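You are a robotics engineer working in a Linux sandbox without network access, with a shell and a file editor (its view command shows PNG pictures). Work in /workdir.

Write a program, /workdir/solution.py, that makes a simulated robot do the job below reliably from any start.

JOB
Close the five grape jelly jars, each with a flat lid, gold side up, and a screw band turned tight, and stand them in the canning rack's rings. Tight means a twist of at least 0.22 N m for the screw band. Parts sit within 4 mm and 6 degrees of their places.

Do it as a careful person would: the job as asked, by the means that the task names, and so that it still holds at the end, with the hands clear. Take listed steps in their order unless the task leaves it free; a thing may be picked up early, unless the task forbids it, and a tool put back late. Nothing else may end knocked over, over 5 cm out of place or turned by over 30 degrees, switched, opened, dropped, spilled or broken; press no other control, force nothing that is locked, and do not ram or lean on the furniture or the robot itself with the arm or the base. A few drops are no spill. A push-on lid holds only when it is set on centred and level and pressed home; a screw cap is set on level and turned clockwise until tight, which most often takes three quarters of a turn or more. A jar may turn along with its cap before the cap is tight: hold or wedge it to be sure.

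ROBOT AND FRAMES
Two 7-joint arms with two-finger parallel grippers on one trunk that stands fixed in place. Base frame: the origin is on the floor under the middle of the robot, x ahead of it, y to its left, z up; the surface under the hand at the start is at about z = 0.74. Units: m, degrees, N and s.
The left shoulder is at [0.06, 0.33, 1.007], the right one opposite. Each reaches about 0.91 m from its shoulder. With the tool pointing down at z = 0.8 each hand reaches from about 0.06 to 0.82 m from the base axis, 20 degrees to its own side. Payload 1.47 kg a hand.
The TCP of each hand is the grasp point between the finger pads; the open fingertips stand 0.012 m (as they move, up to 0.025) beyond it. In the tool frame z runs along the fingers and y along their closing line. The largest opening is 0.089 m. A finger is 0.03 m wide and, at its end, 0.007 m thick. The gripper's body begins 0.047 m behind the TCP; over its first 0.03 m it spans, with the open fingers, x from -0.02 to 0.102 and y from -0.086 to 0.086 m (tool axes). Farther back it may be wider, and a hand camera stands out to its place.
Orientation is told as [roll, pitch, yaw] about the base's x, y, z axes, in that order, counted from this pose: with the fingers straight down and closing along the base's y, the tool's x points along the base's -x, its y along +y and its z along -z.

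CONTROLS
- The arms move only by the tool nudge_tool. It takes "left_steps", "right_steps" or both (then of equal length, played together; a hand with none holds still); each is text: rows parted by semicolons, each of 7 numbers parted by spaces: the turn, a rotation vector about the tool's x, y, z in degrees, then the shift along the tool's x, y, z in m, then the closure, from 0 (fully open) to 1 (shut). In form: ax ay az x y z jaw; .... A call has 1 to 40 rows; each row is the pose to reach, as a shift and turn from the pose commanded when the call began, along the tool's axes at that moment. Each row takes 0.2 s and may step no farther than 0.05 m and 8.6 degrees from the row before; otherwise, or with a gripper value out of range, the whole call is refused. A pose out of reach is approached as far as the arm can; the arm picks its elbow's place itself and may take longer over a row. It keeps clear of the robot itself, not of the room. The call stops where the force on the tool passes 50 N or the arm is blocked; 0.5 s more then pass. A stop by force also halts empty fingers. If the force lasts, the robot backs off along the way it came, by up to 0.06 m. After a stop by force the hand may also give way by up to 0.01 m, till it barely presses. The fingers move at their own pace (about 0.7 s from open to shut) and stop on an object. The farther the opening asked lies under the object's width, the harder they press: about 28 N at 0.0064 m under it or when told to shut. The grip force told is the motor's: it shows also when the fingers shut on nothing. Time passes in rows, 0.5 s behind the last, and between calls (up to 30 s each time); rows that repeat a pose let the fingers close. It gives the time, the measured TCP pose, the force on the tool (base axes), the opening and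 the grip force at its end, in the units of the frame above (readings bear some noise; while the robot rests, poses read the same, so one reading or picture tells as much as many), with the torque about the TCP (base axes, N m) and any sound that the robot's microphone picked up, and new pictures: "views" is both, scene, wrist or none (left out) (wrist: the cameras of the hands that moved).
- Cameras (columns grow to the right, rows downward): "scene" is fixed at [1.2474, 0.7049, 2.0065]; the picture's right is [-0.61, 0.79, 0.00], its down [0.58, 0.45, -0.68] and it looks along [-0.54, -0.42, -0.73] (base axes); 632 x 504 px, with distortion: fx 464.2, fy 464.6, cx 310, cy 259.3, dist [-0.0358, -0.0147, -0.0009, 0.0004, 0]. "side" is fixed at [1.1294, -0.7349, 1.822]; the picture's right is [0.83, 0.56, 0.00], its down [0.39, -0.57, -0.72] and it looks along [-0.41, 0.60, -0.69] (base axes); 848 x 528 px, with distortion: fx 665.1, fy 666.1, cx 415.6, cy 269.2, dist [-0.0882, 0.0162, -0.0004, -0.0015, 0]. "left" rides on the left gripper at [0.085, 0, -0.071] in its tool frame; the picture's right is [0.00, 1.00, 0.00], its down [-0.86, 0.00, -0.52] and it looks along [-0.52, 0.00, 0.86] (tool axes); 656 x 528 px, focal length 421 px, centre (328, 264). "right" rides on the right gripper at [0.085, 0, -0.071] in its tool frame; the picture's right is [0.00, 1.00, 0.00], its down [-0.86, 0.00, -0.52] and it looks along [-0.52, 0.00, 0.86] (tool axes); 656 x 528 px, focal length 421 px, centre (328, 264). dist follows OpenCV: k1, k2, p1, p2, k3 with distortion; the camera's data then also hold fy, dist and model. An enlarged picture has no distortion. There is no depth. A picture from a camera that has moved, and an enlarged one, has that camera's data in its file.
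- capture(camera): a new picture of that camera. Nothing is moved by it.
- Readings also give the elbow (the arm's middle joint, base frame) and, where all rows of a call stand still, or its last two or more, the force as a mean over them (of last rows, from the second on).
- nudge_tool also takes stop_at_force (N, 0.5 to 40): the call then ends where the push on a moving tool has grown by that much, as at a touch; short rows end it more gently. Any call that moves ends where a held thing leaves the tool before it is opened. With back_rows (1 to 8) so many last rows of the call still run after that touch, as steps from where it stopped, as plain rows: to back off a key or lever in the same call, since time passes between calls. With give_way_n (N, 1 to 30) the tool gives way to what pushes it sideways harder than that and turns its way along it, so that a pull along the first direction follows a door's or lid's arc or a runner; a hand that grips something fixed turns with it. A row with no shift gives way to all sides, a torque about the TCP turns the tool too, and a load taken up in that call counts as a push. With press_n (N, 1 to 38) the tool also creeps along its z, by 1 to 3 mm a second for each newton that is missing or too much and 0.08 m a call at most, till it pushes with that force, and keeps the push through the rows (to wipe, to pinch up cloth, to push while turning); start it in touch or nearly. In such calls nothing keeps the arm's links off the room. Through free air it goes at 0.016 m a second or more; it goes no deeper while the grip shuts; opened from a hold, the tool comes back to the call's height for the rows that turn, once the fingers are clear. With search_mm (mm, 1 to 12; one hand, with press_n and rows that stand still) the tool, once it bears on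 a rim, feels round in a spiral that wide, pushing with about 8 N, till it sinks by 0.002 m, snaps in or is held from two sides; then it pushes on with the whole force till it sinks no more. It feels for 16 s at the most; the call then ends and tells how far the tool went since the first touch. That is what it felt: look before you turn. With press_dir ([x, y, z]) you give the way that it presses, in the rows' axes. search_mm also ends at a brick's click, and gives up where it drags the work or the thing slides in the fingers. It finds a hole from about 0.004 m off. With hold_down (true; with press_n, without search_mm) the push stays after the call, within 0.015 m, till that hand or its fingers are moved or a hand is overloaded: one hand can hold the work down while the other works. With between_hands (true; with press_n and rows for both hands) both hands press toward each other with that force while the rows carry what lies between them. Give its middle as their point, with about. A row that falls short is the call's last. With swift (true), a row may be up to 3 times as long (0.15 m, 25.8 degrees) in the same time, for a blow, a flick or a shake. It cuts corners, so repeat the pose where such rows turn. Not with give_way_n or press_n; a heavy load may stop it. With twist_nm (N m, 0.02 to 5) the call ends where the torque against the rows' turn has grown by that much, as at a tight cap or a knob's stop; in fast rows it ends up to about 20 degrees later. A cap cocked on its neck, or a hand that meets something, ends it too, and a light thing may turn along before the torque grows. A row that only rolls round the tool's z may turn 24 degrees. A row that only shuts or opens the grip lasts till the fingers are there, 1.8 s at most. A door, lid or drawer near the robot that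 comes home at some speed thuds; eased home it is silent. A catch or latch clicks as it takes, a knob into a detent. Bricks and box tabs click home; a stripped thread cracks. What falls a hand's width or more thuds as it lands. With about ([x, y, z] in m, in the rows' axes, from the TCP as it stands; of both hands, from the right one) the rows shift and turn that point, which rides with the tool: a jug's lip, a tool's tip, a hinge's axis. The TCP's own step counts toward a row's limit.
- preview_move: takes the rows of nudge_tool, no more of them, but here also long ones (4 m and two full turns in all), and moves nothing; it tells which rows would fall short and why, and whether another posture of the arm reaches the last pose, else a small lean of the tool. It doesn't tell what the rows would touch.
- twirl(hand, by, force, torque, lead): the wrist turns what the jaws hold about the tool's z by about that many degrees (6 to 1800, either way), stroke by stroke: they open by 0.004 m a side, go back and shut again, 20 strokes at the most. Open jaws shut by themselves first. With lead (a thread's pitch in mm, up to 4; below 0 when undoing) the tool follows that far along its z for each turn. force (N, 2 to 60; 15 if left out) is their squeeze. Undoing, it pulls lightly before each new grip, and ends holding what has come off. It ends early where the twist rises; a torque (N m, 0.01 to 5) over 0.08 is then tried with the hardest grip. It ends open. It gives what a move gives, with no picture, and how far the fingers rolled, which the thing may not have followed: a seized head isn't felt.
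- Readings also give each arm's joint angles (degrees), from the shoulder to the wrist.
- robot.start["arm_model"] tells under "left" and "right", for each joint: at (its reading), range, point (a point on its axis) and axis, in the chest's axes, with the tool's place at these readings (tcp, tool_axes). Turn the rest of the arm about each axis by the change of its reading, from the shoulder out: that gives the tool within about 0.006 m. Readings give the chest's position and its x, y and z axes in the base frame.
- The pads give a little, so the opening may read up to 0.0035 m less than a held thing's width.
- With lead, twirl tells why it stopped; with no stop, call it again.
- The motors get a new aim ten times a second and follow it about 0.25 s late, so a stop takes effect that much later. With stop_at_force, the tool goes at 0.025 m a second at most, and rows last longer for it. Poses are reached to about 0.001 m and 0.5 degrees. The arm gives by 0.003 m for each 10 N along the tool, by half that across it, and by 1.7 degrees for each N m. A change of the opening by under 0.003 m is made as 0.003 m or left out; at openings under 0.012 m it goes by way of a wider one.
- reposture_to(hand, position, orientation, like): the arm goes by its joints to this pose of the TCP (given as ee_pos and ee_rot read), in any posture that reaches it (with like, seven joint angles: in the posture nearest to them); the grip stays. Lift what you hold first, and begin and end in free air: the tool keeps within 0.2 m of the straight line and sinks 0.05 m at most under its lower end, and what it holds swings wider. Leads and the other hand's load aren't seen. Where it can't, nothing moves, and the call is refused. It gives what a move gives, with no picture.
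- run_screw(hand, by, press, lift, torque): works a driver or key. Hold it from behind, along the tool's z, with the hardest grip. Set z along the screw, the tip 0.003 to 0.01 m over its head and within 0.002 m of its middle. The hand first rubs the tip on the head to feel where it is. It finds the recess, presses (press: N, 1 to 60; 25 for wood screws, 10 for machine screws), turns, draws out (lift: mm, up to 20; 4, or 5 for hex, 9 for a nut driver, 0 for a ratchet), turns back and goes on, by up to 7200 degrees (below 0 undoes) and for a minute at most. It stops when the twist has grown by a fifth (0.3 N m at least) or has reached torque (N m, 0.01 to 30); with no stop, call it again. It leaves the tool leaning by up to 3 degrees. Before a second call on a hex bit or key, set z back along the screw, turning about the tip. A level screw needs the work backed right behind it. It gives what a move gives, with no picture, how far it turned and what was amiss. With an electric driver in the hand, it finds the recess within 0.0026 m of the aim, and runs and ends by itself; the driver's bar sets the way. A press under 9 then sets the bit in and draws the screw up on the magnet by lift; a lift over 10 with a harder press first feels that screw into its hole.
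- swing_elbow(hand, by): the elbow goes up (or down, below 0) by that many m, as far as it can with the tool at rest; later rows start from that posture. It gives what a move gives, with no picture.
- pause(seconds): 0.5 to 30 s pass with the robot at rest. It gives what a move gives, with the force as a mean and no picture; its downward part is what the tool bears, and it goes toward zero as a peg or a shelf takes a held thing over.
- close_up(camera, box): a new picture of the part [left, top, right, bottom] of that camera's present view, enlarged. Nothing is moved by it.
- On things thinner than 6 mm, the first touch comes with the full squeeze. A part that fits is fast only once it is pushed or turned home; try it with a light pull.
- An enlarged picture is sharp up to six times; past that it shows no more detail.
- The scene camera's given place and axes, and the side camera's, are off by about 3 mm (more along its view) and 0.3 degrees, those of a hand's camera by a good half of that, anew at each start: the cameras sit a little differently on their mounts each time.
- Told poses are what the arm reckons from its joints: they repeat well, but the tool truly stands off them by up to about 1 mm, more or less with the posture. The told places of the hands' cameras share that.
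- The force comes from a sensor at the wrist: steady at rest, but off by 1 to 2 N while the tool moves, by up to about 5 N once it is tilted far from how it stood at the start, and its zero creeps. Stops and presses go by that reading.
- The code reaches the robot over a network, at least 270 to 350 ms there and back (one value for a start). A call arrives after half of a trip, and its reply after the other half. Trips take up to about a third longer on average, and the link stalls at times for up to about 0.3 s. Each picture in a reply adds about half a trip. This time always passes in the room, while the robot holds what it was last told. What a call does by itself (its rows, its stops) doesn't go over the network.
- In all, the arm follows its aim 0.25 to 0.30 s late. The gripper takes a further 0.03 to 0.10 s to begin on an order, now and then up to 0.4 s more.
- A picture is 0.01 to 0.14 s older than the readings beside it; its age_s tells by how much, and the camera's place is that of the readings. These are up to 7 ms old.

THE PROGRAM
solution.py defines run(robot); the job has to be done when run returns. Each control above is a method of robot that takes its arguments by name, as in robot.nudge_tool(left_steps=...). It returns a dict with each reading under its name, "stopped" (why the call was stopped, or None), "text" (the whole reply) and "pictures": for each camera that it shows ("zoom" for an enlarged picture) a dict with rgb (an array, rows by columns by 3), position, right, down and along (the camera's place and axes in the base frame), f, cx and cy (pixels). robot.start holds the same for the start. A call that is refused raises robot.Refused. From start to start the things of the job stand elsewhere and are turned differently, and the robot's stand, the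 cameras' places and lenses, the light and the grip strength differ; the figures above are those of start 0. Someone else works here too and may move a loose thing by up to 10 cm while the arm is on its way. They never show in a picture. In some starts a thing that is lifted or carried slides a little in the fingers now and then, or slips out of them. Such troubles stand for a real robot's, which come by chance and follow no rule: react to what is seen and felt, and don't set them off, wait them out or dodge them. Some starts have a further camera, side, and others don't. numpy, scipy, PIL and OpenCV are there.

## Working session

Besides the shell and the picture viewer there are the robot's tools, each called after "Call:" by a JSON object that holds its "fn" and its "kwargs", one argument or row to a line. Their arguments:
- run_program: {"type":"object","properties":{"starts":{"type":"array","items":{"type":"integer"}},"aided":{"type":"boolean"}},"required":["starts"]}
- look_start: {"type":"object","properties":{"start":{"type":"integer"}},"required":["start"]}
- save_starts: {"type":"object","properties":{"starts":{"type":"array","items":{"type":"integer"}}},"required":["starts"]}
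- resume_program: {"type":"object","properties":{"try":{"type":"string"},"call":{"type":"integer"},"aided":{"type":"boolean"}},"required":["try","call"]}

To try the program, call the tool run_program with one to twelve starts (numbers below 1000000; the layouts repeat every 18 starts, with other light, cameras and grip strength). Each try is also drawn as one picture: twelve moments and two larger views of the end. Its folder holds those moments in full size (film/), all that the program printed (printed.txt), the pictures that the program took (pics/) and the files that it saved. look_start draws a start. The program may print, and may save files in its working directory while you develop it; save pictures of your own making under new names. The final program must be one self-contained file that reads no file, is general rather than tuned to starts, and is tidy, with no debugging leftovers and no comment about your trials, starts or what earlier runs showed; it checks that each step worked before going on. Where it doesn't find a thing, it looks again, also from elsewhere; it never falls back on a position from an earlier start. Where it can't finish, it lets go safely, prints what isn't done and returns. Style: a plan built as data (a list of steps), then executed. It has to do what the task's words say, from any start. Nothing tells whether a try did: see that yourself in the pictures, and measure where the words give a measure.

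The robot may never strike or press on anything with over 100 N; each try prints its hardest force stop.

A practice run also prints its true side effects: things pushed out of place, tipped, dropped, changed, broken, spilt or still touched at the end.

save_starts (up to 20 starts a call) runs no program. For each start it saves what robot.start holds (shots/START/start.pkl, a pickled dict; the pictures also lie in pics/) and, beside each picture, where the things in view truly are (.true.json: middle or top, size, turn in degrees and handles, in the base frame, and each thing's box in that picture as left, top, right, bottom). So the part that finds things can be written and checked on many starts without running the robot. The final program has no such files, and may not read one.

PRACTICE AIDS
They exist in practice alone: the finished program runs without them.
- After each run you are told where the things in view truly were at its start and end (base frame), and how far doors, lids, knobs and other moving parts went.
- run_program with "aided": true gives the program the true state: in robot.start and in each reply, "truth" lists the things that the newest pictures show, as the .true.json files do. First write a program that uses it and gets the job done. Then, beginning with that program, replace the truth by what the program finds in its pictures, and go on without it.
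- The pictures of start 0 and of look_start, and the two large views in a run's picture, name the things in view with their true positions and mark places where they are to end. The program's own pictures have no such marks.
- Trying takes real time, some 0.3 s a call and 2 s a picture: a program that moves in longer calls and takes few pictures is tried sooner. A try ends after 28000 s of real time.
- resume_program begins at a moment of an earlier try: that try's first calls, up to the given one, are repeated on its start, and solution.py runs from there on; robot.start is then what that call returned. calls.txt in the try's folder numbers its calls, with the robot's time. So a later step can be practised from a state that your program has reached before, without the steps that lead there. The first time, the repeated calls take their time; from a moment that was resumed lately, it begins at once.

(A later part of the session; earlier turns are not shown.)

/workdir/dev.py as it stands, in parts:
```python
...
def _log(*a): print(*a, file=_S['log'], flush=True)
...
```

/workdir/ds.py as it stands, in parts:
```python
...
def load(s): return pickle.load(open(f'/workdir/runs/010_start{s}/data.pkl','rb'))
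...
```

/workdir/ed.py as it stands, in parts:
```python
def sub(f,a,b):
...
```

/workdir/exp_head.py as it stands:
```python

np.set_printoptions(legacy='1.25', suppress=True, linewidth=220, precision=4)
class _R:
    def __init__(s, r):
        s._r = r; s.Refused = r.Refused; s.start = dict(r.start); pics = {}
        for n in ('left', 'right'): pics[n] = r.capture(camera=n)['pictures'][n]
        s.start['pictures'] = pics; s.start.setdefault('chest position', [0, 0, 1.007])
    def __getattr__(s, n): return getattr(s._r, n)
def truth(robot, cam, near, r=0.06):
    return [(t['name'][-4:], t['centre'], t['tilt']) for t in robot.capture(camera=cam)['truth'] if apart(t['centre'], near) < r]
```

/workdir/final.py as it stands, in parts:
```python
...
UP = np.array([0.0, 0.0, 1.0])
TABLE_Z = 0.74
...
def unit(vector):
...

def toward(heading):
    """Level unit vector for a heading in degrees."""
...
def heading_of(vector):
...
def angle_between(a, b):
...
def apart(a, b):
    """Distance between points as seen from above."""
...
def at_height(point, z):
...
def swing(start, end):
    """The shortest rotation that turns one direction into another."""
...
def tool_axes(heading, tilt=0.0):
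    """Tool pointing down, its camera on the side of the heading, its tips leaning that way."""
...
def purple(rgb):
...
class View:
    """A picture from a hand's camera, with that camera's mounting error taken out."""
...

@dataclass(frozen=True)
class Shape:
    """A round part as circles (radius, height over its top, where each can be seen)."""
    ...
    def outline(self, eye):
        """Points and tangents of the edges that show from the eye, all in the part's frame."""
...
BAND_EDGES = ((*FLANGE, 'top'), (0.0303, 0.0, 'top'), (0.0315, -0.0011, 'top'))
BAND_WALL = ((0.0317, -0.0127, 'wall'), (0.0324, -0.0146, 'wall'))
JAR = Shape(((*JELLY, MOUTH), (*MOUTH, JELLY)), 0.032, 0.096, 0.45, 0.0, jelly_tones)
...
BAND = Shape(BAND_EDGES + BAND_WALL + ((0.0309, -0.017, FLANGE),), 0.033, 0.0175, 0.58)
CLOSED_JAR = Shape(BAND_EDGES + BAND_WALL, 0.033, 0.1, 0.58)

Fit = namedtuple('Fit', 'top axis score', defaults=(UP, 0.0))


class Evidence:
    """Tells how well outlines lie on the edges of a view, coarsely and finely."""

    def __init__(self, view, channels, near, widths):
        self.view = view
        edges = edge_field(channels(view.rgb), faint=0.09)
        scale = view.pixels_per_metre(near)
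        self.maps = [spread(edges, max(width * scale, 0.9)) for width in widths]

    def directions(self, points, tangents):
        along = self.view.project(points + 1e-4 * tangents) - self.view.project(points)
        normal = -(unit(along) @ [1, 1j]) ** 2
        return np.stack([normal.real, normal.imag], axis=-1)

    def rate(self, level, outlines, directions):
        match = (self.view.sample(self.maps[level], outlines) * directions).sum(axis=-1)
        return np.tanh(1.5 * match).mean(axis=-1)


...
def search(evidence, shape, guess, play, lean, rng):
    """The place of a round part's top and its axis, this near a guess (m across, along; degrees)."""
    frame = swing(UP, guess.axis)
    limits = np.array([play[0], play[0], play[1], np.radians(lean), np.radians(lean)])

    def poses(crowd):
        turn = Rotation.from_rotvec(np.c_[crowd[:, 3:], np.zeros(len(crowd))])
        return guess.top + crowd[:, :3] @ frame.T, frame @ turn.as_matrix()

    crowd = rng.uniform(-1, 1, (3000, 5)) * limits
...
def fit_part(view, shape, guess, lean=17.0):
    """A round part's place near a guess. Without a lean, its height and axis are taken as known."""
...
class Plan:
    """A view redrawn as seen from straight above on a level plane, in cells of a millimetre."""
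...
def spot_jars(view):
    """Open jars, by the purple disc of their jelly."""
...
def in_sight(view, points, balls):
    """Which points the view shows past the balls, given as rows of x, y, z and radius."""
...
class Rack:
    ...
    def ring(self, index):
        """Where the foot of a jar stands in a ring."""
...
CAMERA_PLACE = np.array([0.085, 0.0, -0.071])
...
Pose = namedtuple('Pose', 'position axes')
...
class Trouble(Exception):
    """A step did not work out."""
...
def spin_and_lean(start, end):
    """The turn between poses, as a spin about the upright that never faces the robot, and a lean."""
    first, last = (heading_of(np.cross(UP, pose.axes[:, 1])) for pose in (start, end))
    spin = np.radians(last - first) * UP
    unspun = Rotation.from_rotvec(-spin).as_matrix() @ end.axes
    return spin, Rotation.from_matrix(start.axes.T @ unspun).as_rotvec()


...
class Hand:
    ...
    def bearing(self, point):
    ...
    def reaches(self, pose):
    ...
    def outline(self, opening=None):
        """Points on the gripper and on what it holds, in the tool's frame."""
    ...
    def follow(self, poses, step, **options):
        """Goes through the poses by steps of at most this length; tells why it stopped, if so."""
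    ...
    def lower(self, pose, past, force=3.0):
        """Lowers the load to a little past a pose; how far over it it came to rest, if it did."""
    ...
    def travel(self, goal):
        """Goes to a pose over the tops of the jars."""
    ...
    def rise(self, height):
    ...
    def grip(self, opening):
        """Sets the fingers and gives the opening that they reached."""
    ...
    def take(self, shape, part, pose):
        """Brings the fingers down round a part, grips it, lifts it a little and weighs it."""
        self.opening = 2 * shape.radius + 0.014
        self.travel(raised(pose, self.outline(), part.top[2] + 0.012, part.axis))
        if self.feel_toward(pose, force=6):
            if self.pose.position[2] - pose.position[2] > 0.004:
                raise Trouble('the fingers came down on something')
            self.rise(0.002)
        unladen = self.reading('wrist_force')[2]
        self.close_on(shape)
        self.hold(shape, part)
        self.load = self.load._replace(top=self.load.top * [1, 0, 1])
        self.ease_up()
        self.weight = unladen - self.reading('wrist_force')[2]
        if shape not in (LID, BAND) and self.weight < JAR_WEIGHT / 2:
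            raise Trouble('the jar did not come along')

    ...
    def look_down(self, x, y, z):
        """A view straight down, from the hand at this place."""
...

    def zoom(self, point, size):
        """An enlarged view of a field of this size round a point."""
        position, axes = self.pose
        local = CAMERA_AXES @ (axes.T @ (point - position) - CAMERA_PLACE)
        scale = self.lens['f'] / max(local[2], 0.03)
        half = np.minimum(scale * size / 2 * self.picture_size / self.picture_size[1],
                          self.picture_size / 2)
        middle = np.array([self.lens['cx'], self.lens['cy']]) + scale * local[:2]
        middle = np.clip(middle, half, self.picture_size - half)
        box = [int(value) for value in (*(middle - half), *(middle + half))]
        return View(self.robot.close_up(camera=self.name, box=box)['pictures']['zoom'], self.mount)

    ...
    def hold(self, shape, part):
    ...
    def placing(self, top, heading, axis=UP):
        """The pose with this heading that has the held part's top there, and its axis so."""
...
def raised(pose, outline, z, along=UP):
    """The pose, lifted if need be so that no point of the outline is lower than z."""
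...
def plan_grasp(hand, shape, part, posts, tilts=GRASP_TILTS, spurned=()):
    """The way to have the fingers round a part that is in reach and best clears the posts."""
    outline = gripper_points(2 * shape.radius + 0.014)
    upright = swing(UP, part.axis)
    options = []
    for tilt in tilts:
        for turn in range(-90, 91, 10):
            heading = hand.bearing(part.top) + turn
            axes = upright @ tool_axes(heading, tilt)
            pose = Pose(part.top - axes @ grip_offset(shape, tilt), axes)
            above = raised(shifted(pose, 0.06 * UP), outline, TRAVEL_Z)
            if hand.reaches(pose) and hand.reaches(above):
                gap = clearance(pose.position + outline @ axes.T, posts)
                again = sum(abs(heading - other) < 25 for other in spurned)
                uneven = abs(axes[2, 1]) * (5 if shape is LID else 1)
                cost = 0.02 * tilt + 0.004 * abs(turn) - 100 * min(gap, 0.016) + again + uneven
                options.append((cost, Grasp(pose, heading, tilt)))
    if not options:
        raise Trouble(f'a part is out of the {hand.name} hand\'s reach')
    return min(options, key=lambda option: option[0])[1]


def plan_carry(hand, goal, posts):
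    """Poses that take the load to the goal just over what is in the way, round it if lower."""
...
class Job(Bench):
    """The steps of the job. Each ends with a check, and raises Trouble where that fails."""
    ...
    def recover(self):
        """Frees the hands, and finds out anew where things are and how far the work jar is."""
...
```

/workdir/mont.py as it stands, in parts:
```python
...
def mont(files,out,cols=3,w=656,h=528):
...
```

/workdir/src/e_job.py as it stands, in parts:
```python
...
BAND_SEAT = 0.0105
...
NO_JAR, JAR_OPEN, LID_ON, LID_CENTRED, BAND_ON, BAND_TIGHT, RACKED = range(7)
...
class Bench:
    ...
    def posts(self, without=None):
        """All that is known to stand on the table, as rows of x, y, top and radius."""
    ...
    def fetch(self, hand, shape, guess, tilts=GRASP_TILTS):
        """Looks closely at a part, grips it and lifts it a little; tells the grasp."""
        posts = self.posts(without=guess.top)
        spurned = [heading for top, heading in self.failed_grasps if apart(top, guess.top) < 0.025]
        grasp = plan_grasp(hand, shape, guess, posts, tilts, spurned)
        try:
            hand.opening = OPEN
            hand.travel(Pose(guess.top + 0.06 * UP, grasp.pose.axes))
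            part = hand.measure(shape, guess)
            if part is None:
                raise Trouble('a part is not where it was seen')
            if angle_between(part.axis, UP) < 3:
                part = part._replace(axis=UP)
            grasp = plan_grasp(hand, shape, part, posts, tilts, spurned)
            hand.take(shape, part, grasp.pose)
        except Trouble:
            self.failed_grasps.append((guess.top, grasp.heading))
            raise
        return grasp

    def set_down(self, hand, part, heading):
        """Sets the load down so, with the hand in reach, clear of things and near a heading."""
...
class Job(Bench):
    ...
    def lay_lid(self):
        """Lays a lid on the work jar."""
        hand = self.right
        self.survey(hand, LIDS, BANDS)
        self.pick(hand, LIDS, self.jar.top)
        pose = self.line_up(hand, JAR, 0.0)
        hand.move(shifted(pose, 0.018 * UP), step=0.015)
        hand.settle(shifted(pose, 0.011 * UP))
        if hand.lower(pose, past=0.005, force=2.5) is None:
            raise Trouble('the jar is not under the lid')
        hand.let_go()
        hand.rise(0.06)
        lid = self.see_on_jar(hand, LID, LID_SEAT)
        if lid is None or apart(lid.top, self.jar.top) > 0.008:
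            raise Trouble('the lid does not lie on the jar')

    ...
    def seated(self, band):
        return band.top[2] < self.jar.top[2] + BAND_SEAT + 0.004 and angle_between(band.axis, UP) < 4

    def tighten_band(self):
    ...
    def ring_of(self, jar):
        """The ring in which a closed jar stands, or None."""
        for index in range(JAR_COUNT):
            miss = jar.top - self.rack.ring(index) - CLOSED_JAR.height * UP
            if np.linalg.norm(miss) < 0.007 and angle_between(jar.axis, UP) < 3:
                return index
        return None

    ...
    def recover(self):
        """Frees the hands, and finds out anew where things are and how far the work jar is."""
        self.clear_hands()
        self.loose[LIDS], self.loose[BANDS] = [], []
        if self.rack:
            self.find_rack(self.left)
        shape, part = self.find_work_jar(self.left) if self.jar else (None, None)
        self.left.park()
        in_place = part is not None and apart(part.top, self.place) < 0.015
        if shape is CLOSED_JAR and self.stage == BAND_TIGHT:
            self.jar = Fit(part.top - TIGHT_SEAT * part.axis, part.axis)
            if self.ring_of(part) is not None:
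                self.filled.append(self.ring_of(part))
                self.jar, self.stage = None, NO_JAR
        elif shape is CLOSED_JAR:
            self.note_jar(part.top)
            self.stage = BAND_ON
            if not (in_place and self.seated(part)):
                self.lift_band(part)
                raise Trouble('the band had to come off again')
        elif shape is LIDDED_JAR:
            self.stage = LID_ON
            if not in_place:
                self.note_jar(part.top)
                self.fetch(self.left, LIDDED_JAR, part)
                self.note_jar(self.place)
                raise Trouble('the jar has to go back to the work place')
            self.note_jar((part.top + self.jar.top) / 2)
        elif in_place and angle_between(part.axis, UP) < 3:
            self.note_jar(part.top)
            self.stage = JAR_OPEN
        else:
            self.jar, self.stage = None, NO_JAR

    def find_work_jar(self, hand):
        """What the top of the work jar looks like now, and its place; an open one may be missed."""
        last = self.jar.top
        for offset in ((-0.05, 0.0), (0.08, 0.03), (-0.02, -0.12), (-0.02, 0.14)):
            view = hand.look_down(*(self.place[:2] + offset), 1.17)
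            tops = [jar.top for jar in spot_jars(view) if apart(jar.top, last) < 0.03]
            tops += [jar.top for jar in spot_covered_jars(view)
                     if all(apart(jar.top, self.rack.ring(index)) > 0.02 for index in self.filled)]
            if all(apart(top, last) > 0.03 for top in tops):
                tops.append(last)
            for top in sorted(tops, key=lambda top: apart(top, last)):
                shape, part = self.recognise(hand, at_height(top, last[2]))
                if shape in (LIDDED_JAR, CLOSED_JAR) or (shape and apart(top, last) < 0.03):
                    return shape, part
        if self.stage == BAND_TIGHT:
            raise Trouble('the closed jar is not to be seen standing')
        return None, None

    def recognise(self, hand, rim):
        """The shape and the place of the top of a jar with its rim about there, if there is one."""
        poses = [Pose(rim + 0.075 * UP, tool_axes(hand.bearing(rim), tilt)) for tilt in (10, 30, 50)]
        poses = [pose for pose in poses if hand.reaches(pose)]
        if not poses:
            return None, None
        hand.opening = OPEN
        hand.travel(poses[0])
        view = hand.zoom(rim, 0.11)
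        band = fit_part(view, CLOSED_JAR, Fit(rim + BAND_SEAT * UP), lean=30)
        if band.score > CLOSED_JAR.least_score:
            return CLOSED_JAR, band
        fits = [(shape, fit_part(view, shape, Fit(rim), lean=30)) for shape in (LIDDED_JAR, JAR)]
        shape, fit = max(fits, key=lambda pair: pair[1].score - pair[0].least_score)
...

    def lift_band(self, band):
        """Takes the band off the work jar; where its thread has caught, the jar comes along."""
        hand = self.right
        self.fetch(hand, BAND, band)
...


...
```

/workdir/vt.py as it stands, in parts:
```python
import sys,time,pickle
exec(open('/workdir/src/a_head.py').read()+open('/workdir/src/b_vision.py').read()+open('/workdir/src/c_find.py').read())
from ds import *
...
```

Call:
{"fn": "resume_program", "kwargs": {
  "try": "024_start29",
  "call": 661,
  "aided": true
}}

```text
start 29: the program ran to its end; ended at 1574 s after 17 calls; force stops 0; side effects: none; picture: runs/025_start29/film.png
truly, at the start (base frame, m): canning rack middle [0.71, 0.143, 0.771], turned -90.0 degrees; grape jelly jar middle [0.591, 0.519, 0.796], turned 52.0 degrees; flat lid middle [0.72, -0.055, 0.758], turned -90.0 degrees; grape jelly jar middle [0.567, 0.394, 0.796], turned 102.0 degrees; flat lid middle [0.72, -0.145, 0.758], turned -90.0 degrees; grape jelly jar middle [0.66, 0.42, 0.796], turned -90.0 degrees; flat lid middle [0.72, -0.235, 0.758], turned -90.0 degrees; grape jelly jar middle [0.78, 0.465, 0.796], turned 37.0 degrees; flat lid middle [0.801, -0.1, 0.758], turned -90.0 degrees; grape jelly jar middle [0.756, 0.348, 0.796], turned -74.0 degrees; flat lid middle [0.801, -0.19, 0.758], turned -90.0 degrees; screw band middle [0.544, 0.02, 0.749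], turned -172.0 degrees; screw band middle [0.558, -0.145, 0.757], turned -90.0 degrees; screw band middle [0.558, -0.235, 0.757], turned -90.0 degrees; screw band middle [0.638, -0.1, 0.757], turned -90.0 degrees; screw band middle [0.638, -0.19, 0.757], turned -90.0 degrees
truly, at the end (base frame, m): canning rack middle [0.71, 0.143, 0.771], turned -90.0 degrees; grape jelly jar middle [0.649, 0.186, 0.793], turned 18.0 degrees; flat lid middle [0.786, 0.142, 0.841], turned -16.0 degrees; grape jelly jar middle [0.786, 0.143, 0.793], turned 79.0 degrees; flat lid middle [0.733, 0.214, 0.841], turned -34.0 degrees; grape jelly jar middle [0.733, 0.071, 0.793], turned -51.0 degrees; flat lid middle [0.649, 0.186, 0.841], turned -1.0 degrees; grape jelly jar middle [0.496, 0.046, 0.771], turned -47.0 degrees; flat lid middle [0.733, 0.071, 0.841], turned 33.0 degrees; grape jelly jar middle [0.733, 0.215, 0.793], turned -138.0 degrees; flat lid middle [0.46, 0.015, 0.772], turned -48.0 degrees; screw band middle [0.786, 0.143, 0.836], turned -124.0 degrees; screw band middle [0.733, 0.071, 0.836], turned 117.0 degrees; screw band middle [0.464, 0.018, 0.772], turned -48.0 degrees; screw band middle [0.733, 0.215, 0.836], turned -94.0 degrees; screw band middle [0.649, 0.186, 0.836], turned -9.0 degrees
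stopped in row 4 (left hand): the force on the tool changed by as much as was asked; the commanded pose now lies on the row's line, as far along as the tool got [0.5617 0.1076 0.8786]
[(' jar', [0.496, 0.046, 0.771], 89)]
[(' jar', [0.496, 0.046, 0.771], 89)]
[(' jar', [0.496, 0.046, 0.771], 89)]
[(' jar', [0.496, 0.046, 0.771], 89)]
```

```bash
cd /workdir && cat mont.py && python3 - <<'EOF'
import glob
from mont import mont
f=sorted(glob.glob('runs/025_start29/pics/*_left.png'))[-4:]
mont(f,'v/m.png',2,656,528)
EOF
```

```text
import sys
from PIL import Image, ImageDraw
def mont(files,out,cols=3,w=656,h=528):
    rows=(len(files)+cols-1)//cols
    W=Image.new('RGB',(cols*w,rows*h))
    for j,f in enumerate(files):
        im=Image.open(f).convert('RGB'); im.thumbnail((w,h))
        ImageDraw.Draw(im).text((3,3),'/'.join(f.split('/')[-3:]),fill=(255,255,0))
        W.paste(im,(w*(j%cols),h*(j//cols)))
    W.save(out)
if __name__=='__main__':
    cols=int(sys.argv[2]); w=int(sys.argv[3])
    mont(sys.argv[4:],sys.argv[1],cols,w,int(w*528/656))
```

View /workdir/v/m.png

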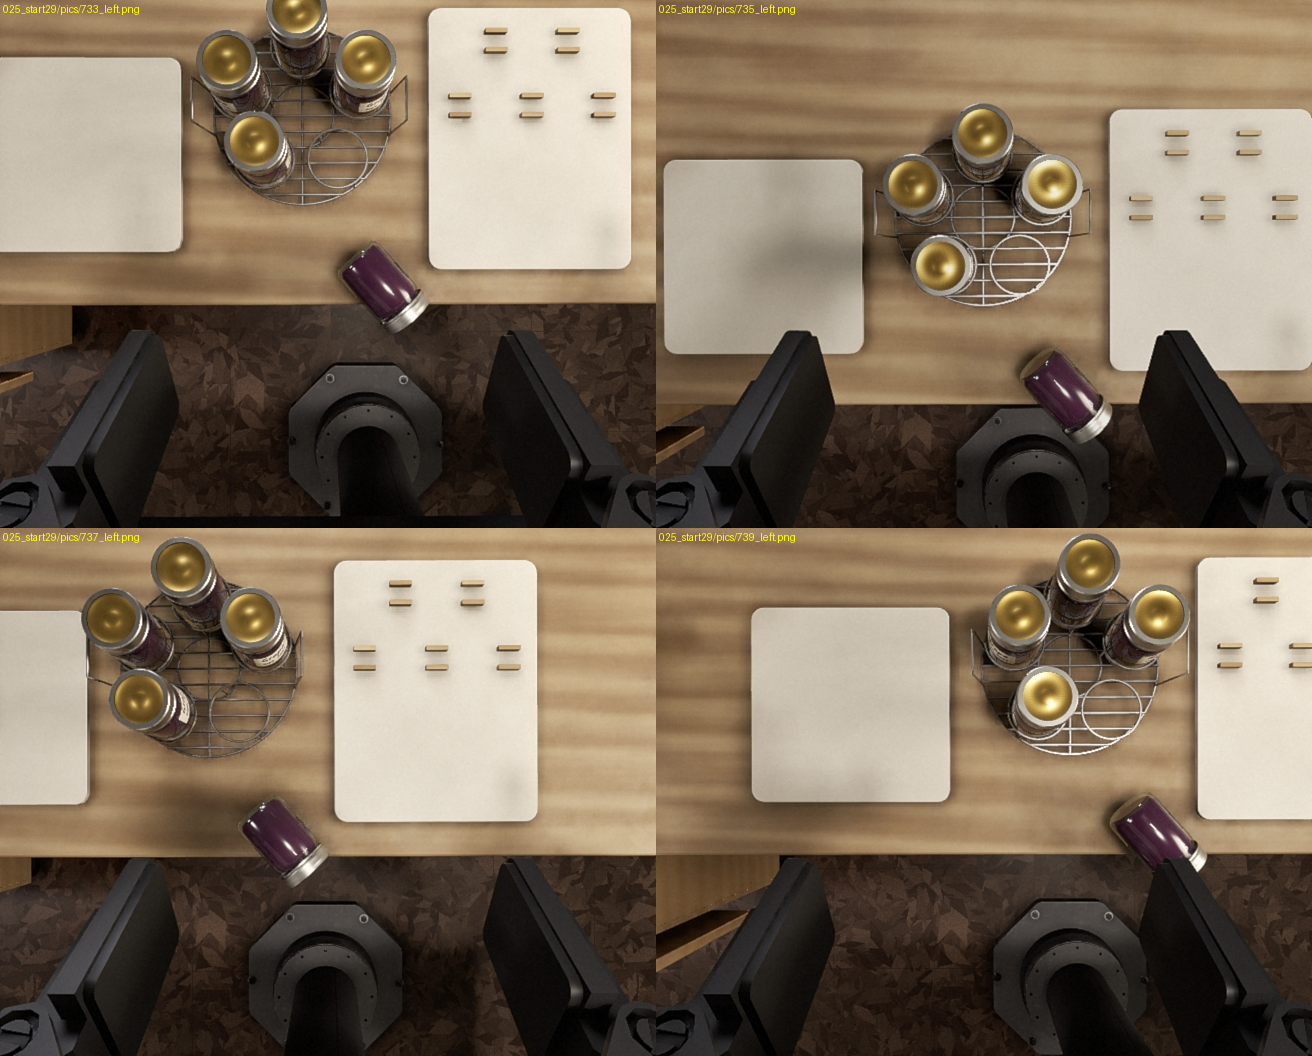

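```bash
cd /workdir && rm -rf src_v3 && cp -r src src_v3 && cp final.py keep_v3.py && cat > /tmp/p2.py <<'EOF'
from ed import sub
sub('b_vision.py', '''CLOSED_JAR = Shape(BAND_EDGES + BAND_WALL, 0.033, 0.1, 0.58)
''', '''CLOSED_JAR = Shape(BAND_EDGES + BAND_WALL, 0.033, 0.1, 0.58)
FALLEN_JAR = Shape(CLOSED_JAR.circles, 0.032, 0.1, 0.5)
''')
sub('b_vision.py', '''    """The place of a round part's top and its axis, this near a guess (m across, along; degrees)."""''',
 '''    """A round part's top and axis, this near a guess (m across and along it; degrees)."""''')
sub('c_find.py', '''@dataclass(frozen=True)
class Rack:''', '''def spot_fallen_jars(view, balls):
    """The middles and the directions of jars on their sides, by long patches of purple."""
    plan = Plan(view, TABLE_Z + FALLEN_JAR.radius)
    jelly = (purple(plan.rgb) > 0.12) & plan.shown
    beyond = plan.points[jelly] + 0.04 * unit(plan.points[jelly] - view.origin)
    jelly[jelly] = in_sight(view, beyond, balls)
    jelly = ndimage.grey_closing(ndimage.binary_opening(jelly, iterations=2), 41)
    patches, count = ndimage.label(jelly)
    clouds = [plan.points[patches == label] for label in range(1, count + 1)]
    return [(cloud.mean(axis=0), np.linalg.eigh(np.cov(cloud.T))[1][:, -1])
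            for cloud in clouds if len(cloud) > 1800]


@dataclass(frozen=True)
class Rack:''')
sub('d_hand.py', '''    """The turn between poses, as a spin about the upright that never faces the robot, and a lean."""''',
 '''    """The turn between poses: a spin about the upright that never faces the robot, and a lean."""''')
sub('d_hand.py', '''        self.travel(raised(pose, self.outline(), part.top[2] + 0.012, part.axis))
''', '''        highest = part.top[2] + shape.radius * apart(part.axis, UP)
        between_fingers = UP - pose.axes[2, 1] * pose.axes[:, 1]
        self.travel(raised(pose, self.outline(), highest + 0.012, between_fingers))
''')
sub('d_hand.py', '''    def zoom(self, point, size):''', '''    def look_from(self, eye, point):
        """An enlarged view of a point with the camera at the eye's place, if that is in reach."""
        for turn in (0, -45, 45, -90, 90):
            axes = swing(-UP, point - eye) @ tool_axes(self.bearing(point) + turn, 25)
            pose = Pose(eye - axes @ CAMERA_PLACE, axes)
            if self.reaches(pose):
                self.travel(pose)
                return self.zoom(point, 0.14)
        return None

    def zoom(self, point, size):''')
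sub('d_hand.py', '''    if shape is CLOSED_JAR:
        return min(''', '''    if shape is FALLEN_JAR:
        return 0.034 * axis + 0.01 * UP
    if shape is CLOSED_JAR:
        return min(''')
sub('d_hand.py', '''            if hand.reaches(pose) and hand.reaches(above):''', '''            if axes[2, 2] < -0.5 and hand.reaches(pose) and hand.reaches(above):''')
sub('d_hand.py', '''                cost = 0.02 * tilt + 0.004 * abs(turn) - 100 * min(gap, 0.016) + again + uneven
''', '''                awkward = 0.02 * abs(tilt) + 0.004 * abs(turn)
                cost = awkward + uneven + again - 100 * min(gap, 0.016)
''')
sub('e_job.py', "hand.lower(pose, past=0.005, force=2.5)", "hand.lower(pose, past=0.009, force=2.5)")
sub('e_job.py', '''        return band.top[2] < self.jar.top[2] + BAND_SEAT + 0.004 and angle_between(band.axis, UP) < 4
''', '''        return band.top[2] - self.jar.top[2] < BAND_SEAT + 0.004 and lean_of(band) < 4
''')
sub('b_vision.py', '''

class Evidence:''', '''

def lean_of(part):
    return angle_between(part.axis, UP)


class Evidence:''')
sub('e_job.py', "if angle_between(part.axis, UP) < 3:\n                part", "if lean_of(part) < 3:\n                part")
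sub('e_job.py', "and angle_between(jar.axis, UP) < 3:", "and lean_of(jar) < 3:")
sub('e_job.py', "elif in_place and angle_between(part.axis, UP) < 3:", "elif in_place and lean_of(part) < 3:")
sub('e_job.py', '''        poses = [Pose(rim + 0.075 * UP, tool_axes(hand.bearing(rim), tilt)) for tilt in (10, 30, 50)]
''', '''        heading = hand.bearing(rim)
        poses = [Pose(rim + 0.075 * UP, tool_axes(heading, tilt)) for tilt in (10, 30, 50)]
''')
sub('e_job.py', '''        if shape is CLOSED_JAR and self.stage == BAND_TIGHT:
''', '''        if shape is FALLEN_JAR:
            self.stand_up(self.left, part)
        elif shape is CLOSED_JAR and self.stage == BAND_TIGHT:
''')
sub('e_job.py', '''            view = hand.look_down(*(self.place[:2] + offset), 1.17)
            tops = [jar.top for jar in spot_jars(view)''', '''            view = hand.look_down(*(self.place[:2] + offset), 1.17)
            others = np.array([ball for ball in self.balls(hand) if apart(ball, last) > 0.001])
            tops = [jar.top for jar in spot_jars(view)''')
sub('e_job.py', '''        if self.stage == BAND_TIGHT:
            raise Trouble('the closed jar is not to be seen standing')
        return None, None
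''', '''            for patch in spot_fallen_jars(view, others) if self.stage == BAND_TIGHT else ():
                part = self.see_fallen_jar(hand, view.origin, *patch)
                if part is not None:
                    return FALLEN_JAR, part
        if self.stage == BAND_TIGHT:
            raise Trouble('the closed jar is not to be seen')
        return None, None
''')
sub('e_job.py', '''    def lift_band(self, band):''', '''    def see_fallen_jar(self, hand, eye, middle, direction):
        """Looks for the band at both ends of a jar that lay or leaned there, seen from the eye."""
        rising = (eye - middle) / (eye - middle)[2]
        for end in (direction, -direction):
            view = hand.look_from(middle + 0.21 * end + 0.24 * UP, middle + 0.05 * end + 0.015 * UP)
            if view is None:
                continue
            guesses = [Fit(middle + height * rising + 0.052 * axis, axis)
                       for height in (0.004, 0.024) for axis in (end, unit(end + 0.5 * UP))]
            fits = [fit_part(view, FALLEN_JAR, guess, lean=20) for guess in guesses]
            part = fit_part(view, FALLEN_JAR, max(fits, key=lambda fit: fit.score))
            if part.score > FALLEN_JAR.least_score:
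                return part
        return None

    def stand_up(self, hand, jar):
        """Takes a closed jar that has fallen over, and stands it at the work place again."""
        self.jar = Fit(self.place + JAR.height * UP)
        grasp = plan_grasp(hand, FALLEN_JAR, jar, self.posts(without=self.place), tilts=(-50, 50))
        hand.take(FALLEN_JAR, jar, grasp.pose)
        self.set_down(hand, Fit(self.place + FALLEN_JAR.height * UP), grasp.heading)

    def lift_band(self, band):''')
EOF
PYTHONPATH=/workdir python3 /tmp/p2.py && ./build.sh && awk 'length>100{print FILENAME": "FNR": "length}' src/*.py
cat > t50.py <<'EOF'
import pickle,time
exec(open('final.py').read())
np.set_printoptions(suppress=True,precision=3)
V=pickle.load(open('runs/025_start29/views.pkl','rb'))
mount=np.r_[np.array([-0.7,0.3,-2.4])/1e3,0,0,0]
rack=Rack(np.array([0.7093,0.1428,0.7393]),0.1)
tops=[rack.ring(k)+0.1*UP for k in range(5) if apart(rack.ring(k),[0.649,0.099])>0.02]
balls=np.array([(*(t-d*UP),0.036) for t in tops for d in (0.015,0.045,0.075)])
for pic,T in V:
    v=View(pic,mount); t=time.time(); r=spot_fallen_jars(v,balls); print(r, [heading_of(d) for m,d in r], round(time.time()-t,2))
print([(t['name'],t['centre']) for t in T if t['tilt']>10])
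EOF
python3 t50.py
```

```text
1562 final.py
[(array([0.497, 0.05 , 0.772]), array([-0.787, -0.616,  0.   ]))] [np.float64(-141.94733760055178)] 0.15
[(array([0.495, 0.047, 0.772]), array([-0.775, -0.631,  0.   ]))] [np.float64(-140.84595220208706)] 0.09
[(array([0.499, 0.051, 0.772]), array([-0.731, -0.683,  0.   ]))] [np.float64(-136.95321376050686)] 0.09
[(array([0.497, 0.049, 0.772]), array([-0.674, -0.738,  0.   ]))] [np.float64(-132.39626909793526)] 0.08
[('grape jelly jar', [0.496, 0.046, 0.771]), ('flat lid', [0.46, 0.015, 0.772]), ('screw band', [0.464, 0.018, 0.772])]
```

```bash
cd /workdir && cat > x4.py <<'EOF'
ML=[-0.7,0.3,-2.4,0,-0.01,-0.01]
def setup29(robot):
    r = _R(robot); job = Job(r)
    job.left.mount = np.r_[np.array(ML[:3]) / 1e3, np.radians(ML[3:])]
    job.rack = Rack(np.array([0.7093, 0.1428, 0.7393]), 0.1, 0.8)
    job.filled = [k for k in range(5) if apart(job.rack.ring(k), [0.649, 0.099]) > 0.02]
    job.place = np.array([0.5365, 0.111, 0.74]); job.jar = Fit(np.array([0.5365, 0.1104, 0.836])); job.stage = BAND_TIGHT
    return r, job
def state(r, job, tag):
    T = r.capture(camera='scene')['truth']
    J = [(t['name'][-4:], t['centre'], t['tilt']) for t in T if ('jar' in t['name'] or 'lid' in t['name']) and all(apart(t['centre'], job.rack.ring(k)) > 0.006 for k in job.filled)]
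    print(tag, J); _log('TRUTH', tag, J); return J
def restore(r, job):
    for k in range(3):
        try:
            job.recover(); return True
        except (Trouble, r.Refused) as e: print('  trouble', e)
def run(robot):
    r, job = setup29(robot); h = job.left
    h.opening = 0.0; h.clamped = 0.0648
    h.hold(CLOSED_JAR, Fit(np.array([0.5357, 0.1107, 0.8384 + 0.0146])))
    index = [k for k in range(5) if k not in job.filled][0]
    top = job.rack.ring(index) + CLOSED_JAR.height * UP
    aim = plan_grasp(h, CLOSED_JAR, Fit(top), job.posts(without=job.jar.top))
    over = h.placing(top + (Rack.RING_HEIGHT + 0.012) * UP, aim.heading)
    h.follow(plan_carry(h, over, job.posts(without=job.jar.top)), 0.025, stop_at_force=3.2)
    h.load = None; state(r, job, 'slipped')
    restore(r, job); J = state(r, job, 'restored')
    for H in PUSHES:
        if not J or J[0][2] > 2: break
        c = at_height(J[0][1], 0.84); h.grip(0.0); ax = tool_axes((H + 180) % 180 - 90 if abs(H) > 90 else H - 90 * np.sign(H))
        h.travel(Pose(c - 0.055 * toward(H) + 0.008 * UP, ax)); h.follow([Pose(c + 0.03 * toward(H) + 0.008 * UP, ax)], 0.006); h.rise(0.08)
        state(r, job, 'pushed %d' % H); restore(r, job); J = state(r, job, 'restored')
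EOF
(cat final.py exp_head.py; echo "PUSHES=[80., -70., 20., 125.]"; cat x4.py dev.py) > solution.py && python3 -m py_compile solution.py
```

```text
(no output)
```

Call:
{"fn": "resume_program", "kwargs": {
  "try": "024_start29",
  "call": 661,
  "aided": true
}}

```text
start 29: the program ran to its end; ended at 2077 s after 215 calls; force stops 0; side effects: jl band2 on the floor; jl lid4 on the floor; jl jar3 broken; picture: runs/026_start29/film.png
truly, at the start (base frame, m): canning rack middle [0.71, 0.143, 0.771], turned -90.0 degrees; grape jelly jar middle [0.591, 0.519, 0.796], turned 52.0 degrees; flat lid middle [0.72, -0.055, 0.758], turned -90.0 degrees; grape jelly jar middle [0.567, 0.394, 0.796], turned 102.0 degrees; flat lid middle [0.72, -0.145, 0.758], turned -90.0 degrees; grape jelly jar middle [0.66, 0.42, 0.796], turned -90.0 degrees; flat lid middle [0.72, -0.235, 0.758], turned -90.0 degrees; grape jelly jar middle [0.78, 0.465, 0.796], turned 37.0 degrees; flat lid middle [0.801, -0.1, 0.758], turned -90.0 degrees; grape jelly jar middle [0.756, 0.348, 0.796], turned -74.0 degrees; flat lid middle [0.801, -0.19, 0.758], turned -90.0 degrees; screw band middle [0.544, 0.02, 0.749], turned -172.0 degrees; screw band middle [0.558, -0.145, 0.757], turned -90.0 degrees; screw band middle [0.558, -0.235, 0.757], turned -90.0 degrees; screw band middle [0.638, -0.1, 0.757], turned -90.0 degrees; screw band middle [0.638, -0.19, 0.757], turned -90.0 degrees
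truly, at the end (base frame, m): canning rack middle [0.71, 0.143, 0.771], turned -90.0 degrees; grape jelly jar middle [0.651, 0.189, 0.793], turned 18.0 degrees; flat lid middle [0.786, 0.142, 0.841], turned -16.0 degrees; grape jelly jar middle [0.786, 0.143, 0.793], turned 79.0 degrees; flat lid middle [0.733, 0.214, 0.841], turned -34.0 degrees; grape jelly jar middle [0.733, 0.071, 0.793], turned -51.0 degrees; flat lid middle [0.651, 0.189, 0.841], turned -1.0 degrees; grape jelly jar middle [9.439, 11.577, -59.991], turned -89.0 degrees; flat lid middle [0.733, 0.071, 0.841], turned 33.0 degrees; grape jelly jar middle [0.733, 0.215, 0.793], turned -138.0 degrees; flat lid middle [0.476, 0.206, 0.004], turned 129.0 degrees; screw band middle [0.786, 0.143, 0.836], turned -124.0 degrees; screw band middle [0.733, 0.071, 0.836], turned 117.0 degrees; screw band middle [0.476, 0.206, 0.009], turned 133.0 degrees; screw band middle [0.733, 0.215, 0.836], turned -94.0 degrees; screw band middle [0.651, 0.189, 0.836], turned -9.0 degrees
slipped [(' jar', [0.496, 0.046, 0.771], 89), (' lid', [0.46, 0.015, 0.772], 89)]
restored [(' jar', [0.531, 0.102, 0.788], 0), (' lid', [0.531, 0.102, 0.836], 0)]
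pushed 80 [(' jar', [0.503, 0.182, 0.771], 88), (' lid', [0.506, 0.23, 0.773], 88)]
restored [(' jar', [0.538, 0.115, 0.788], 0), (' lid', [0.537, 0.115, 0.836], 0)]
pushed -70 [(' jar', [0.558, 0.04, 0.772], 89), (' lid', [0.57, -0.006, 0.773], 89)]
restored [(' jar', [0.552, 0.098, 0.788], 0), (' lid', [0.551, 0.098, 0.836], 0)]
pushed 20 [(' jar', [0.591, 0.122, 0.791], 54), (' lid', [0.626, 0.138, 0.819], 54)]
restored [(' jar', [0.536, 0.111, 0.788], 0), (' lid', [0.536, 0.111, 0.836], 0)]
pushed 125 [(' jar', [9.439, 11.577, -59.991], 80), (' lid', [0.476, 0.206, 0.004], 180)]
  trouble the closed jar is not to be seen
  trouble the closed jar is not to be seen
  trouble the closed jar is not to be seen
restored [(' jar', [9.439, 11.577, -59.991], 80), (' lid', [0.476, 0.206, 0.004], 180)]
calls 215 clock 2072.7 real 1122
```

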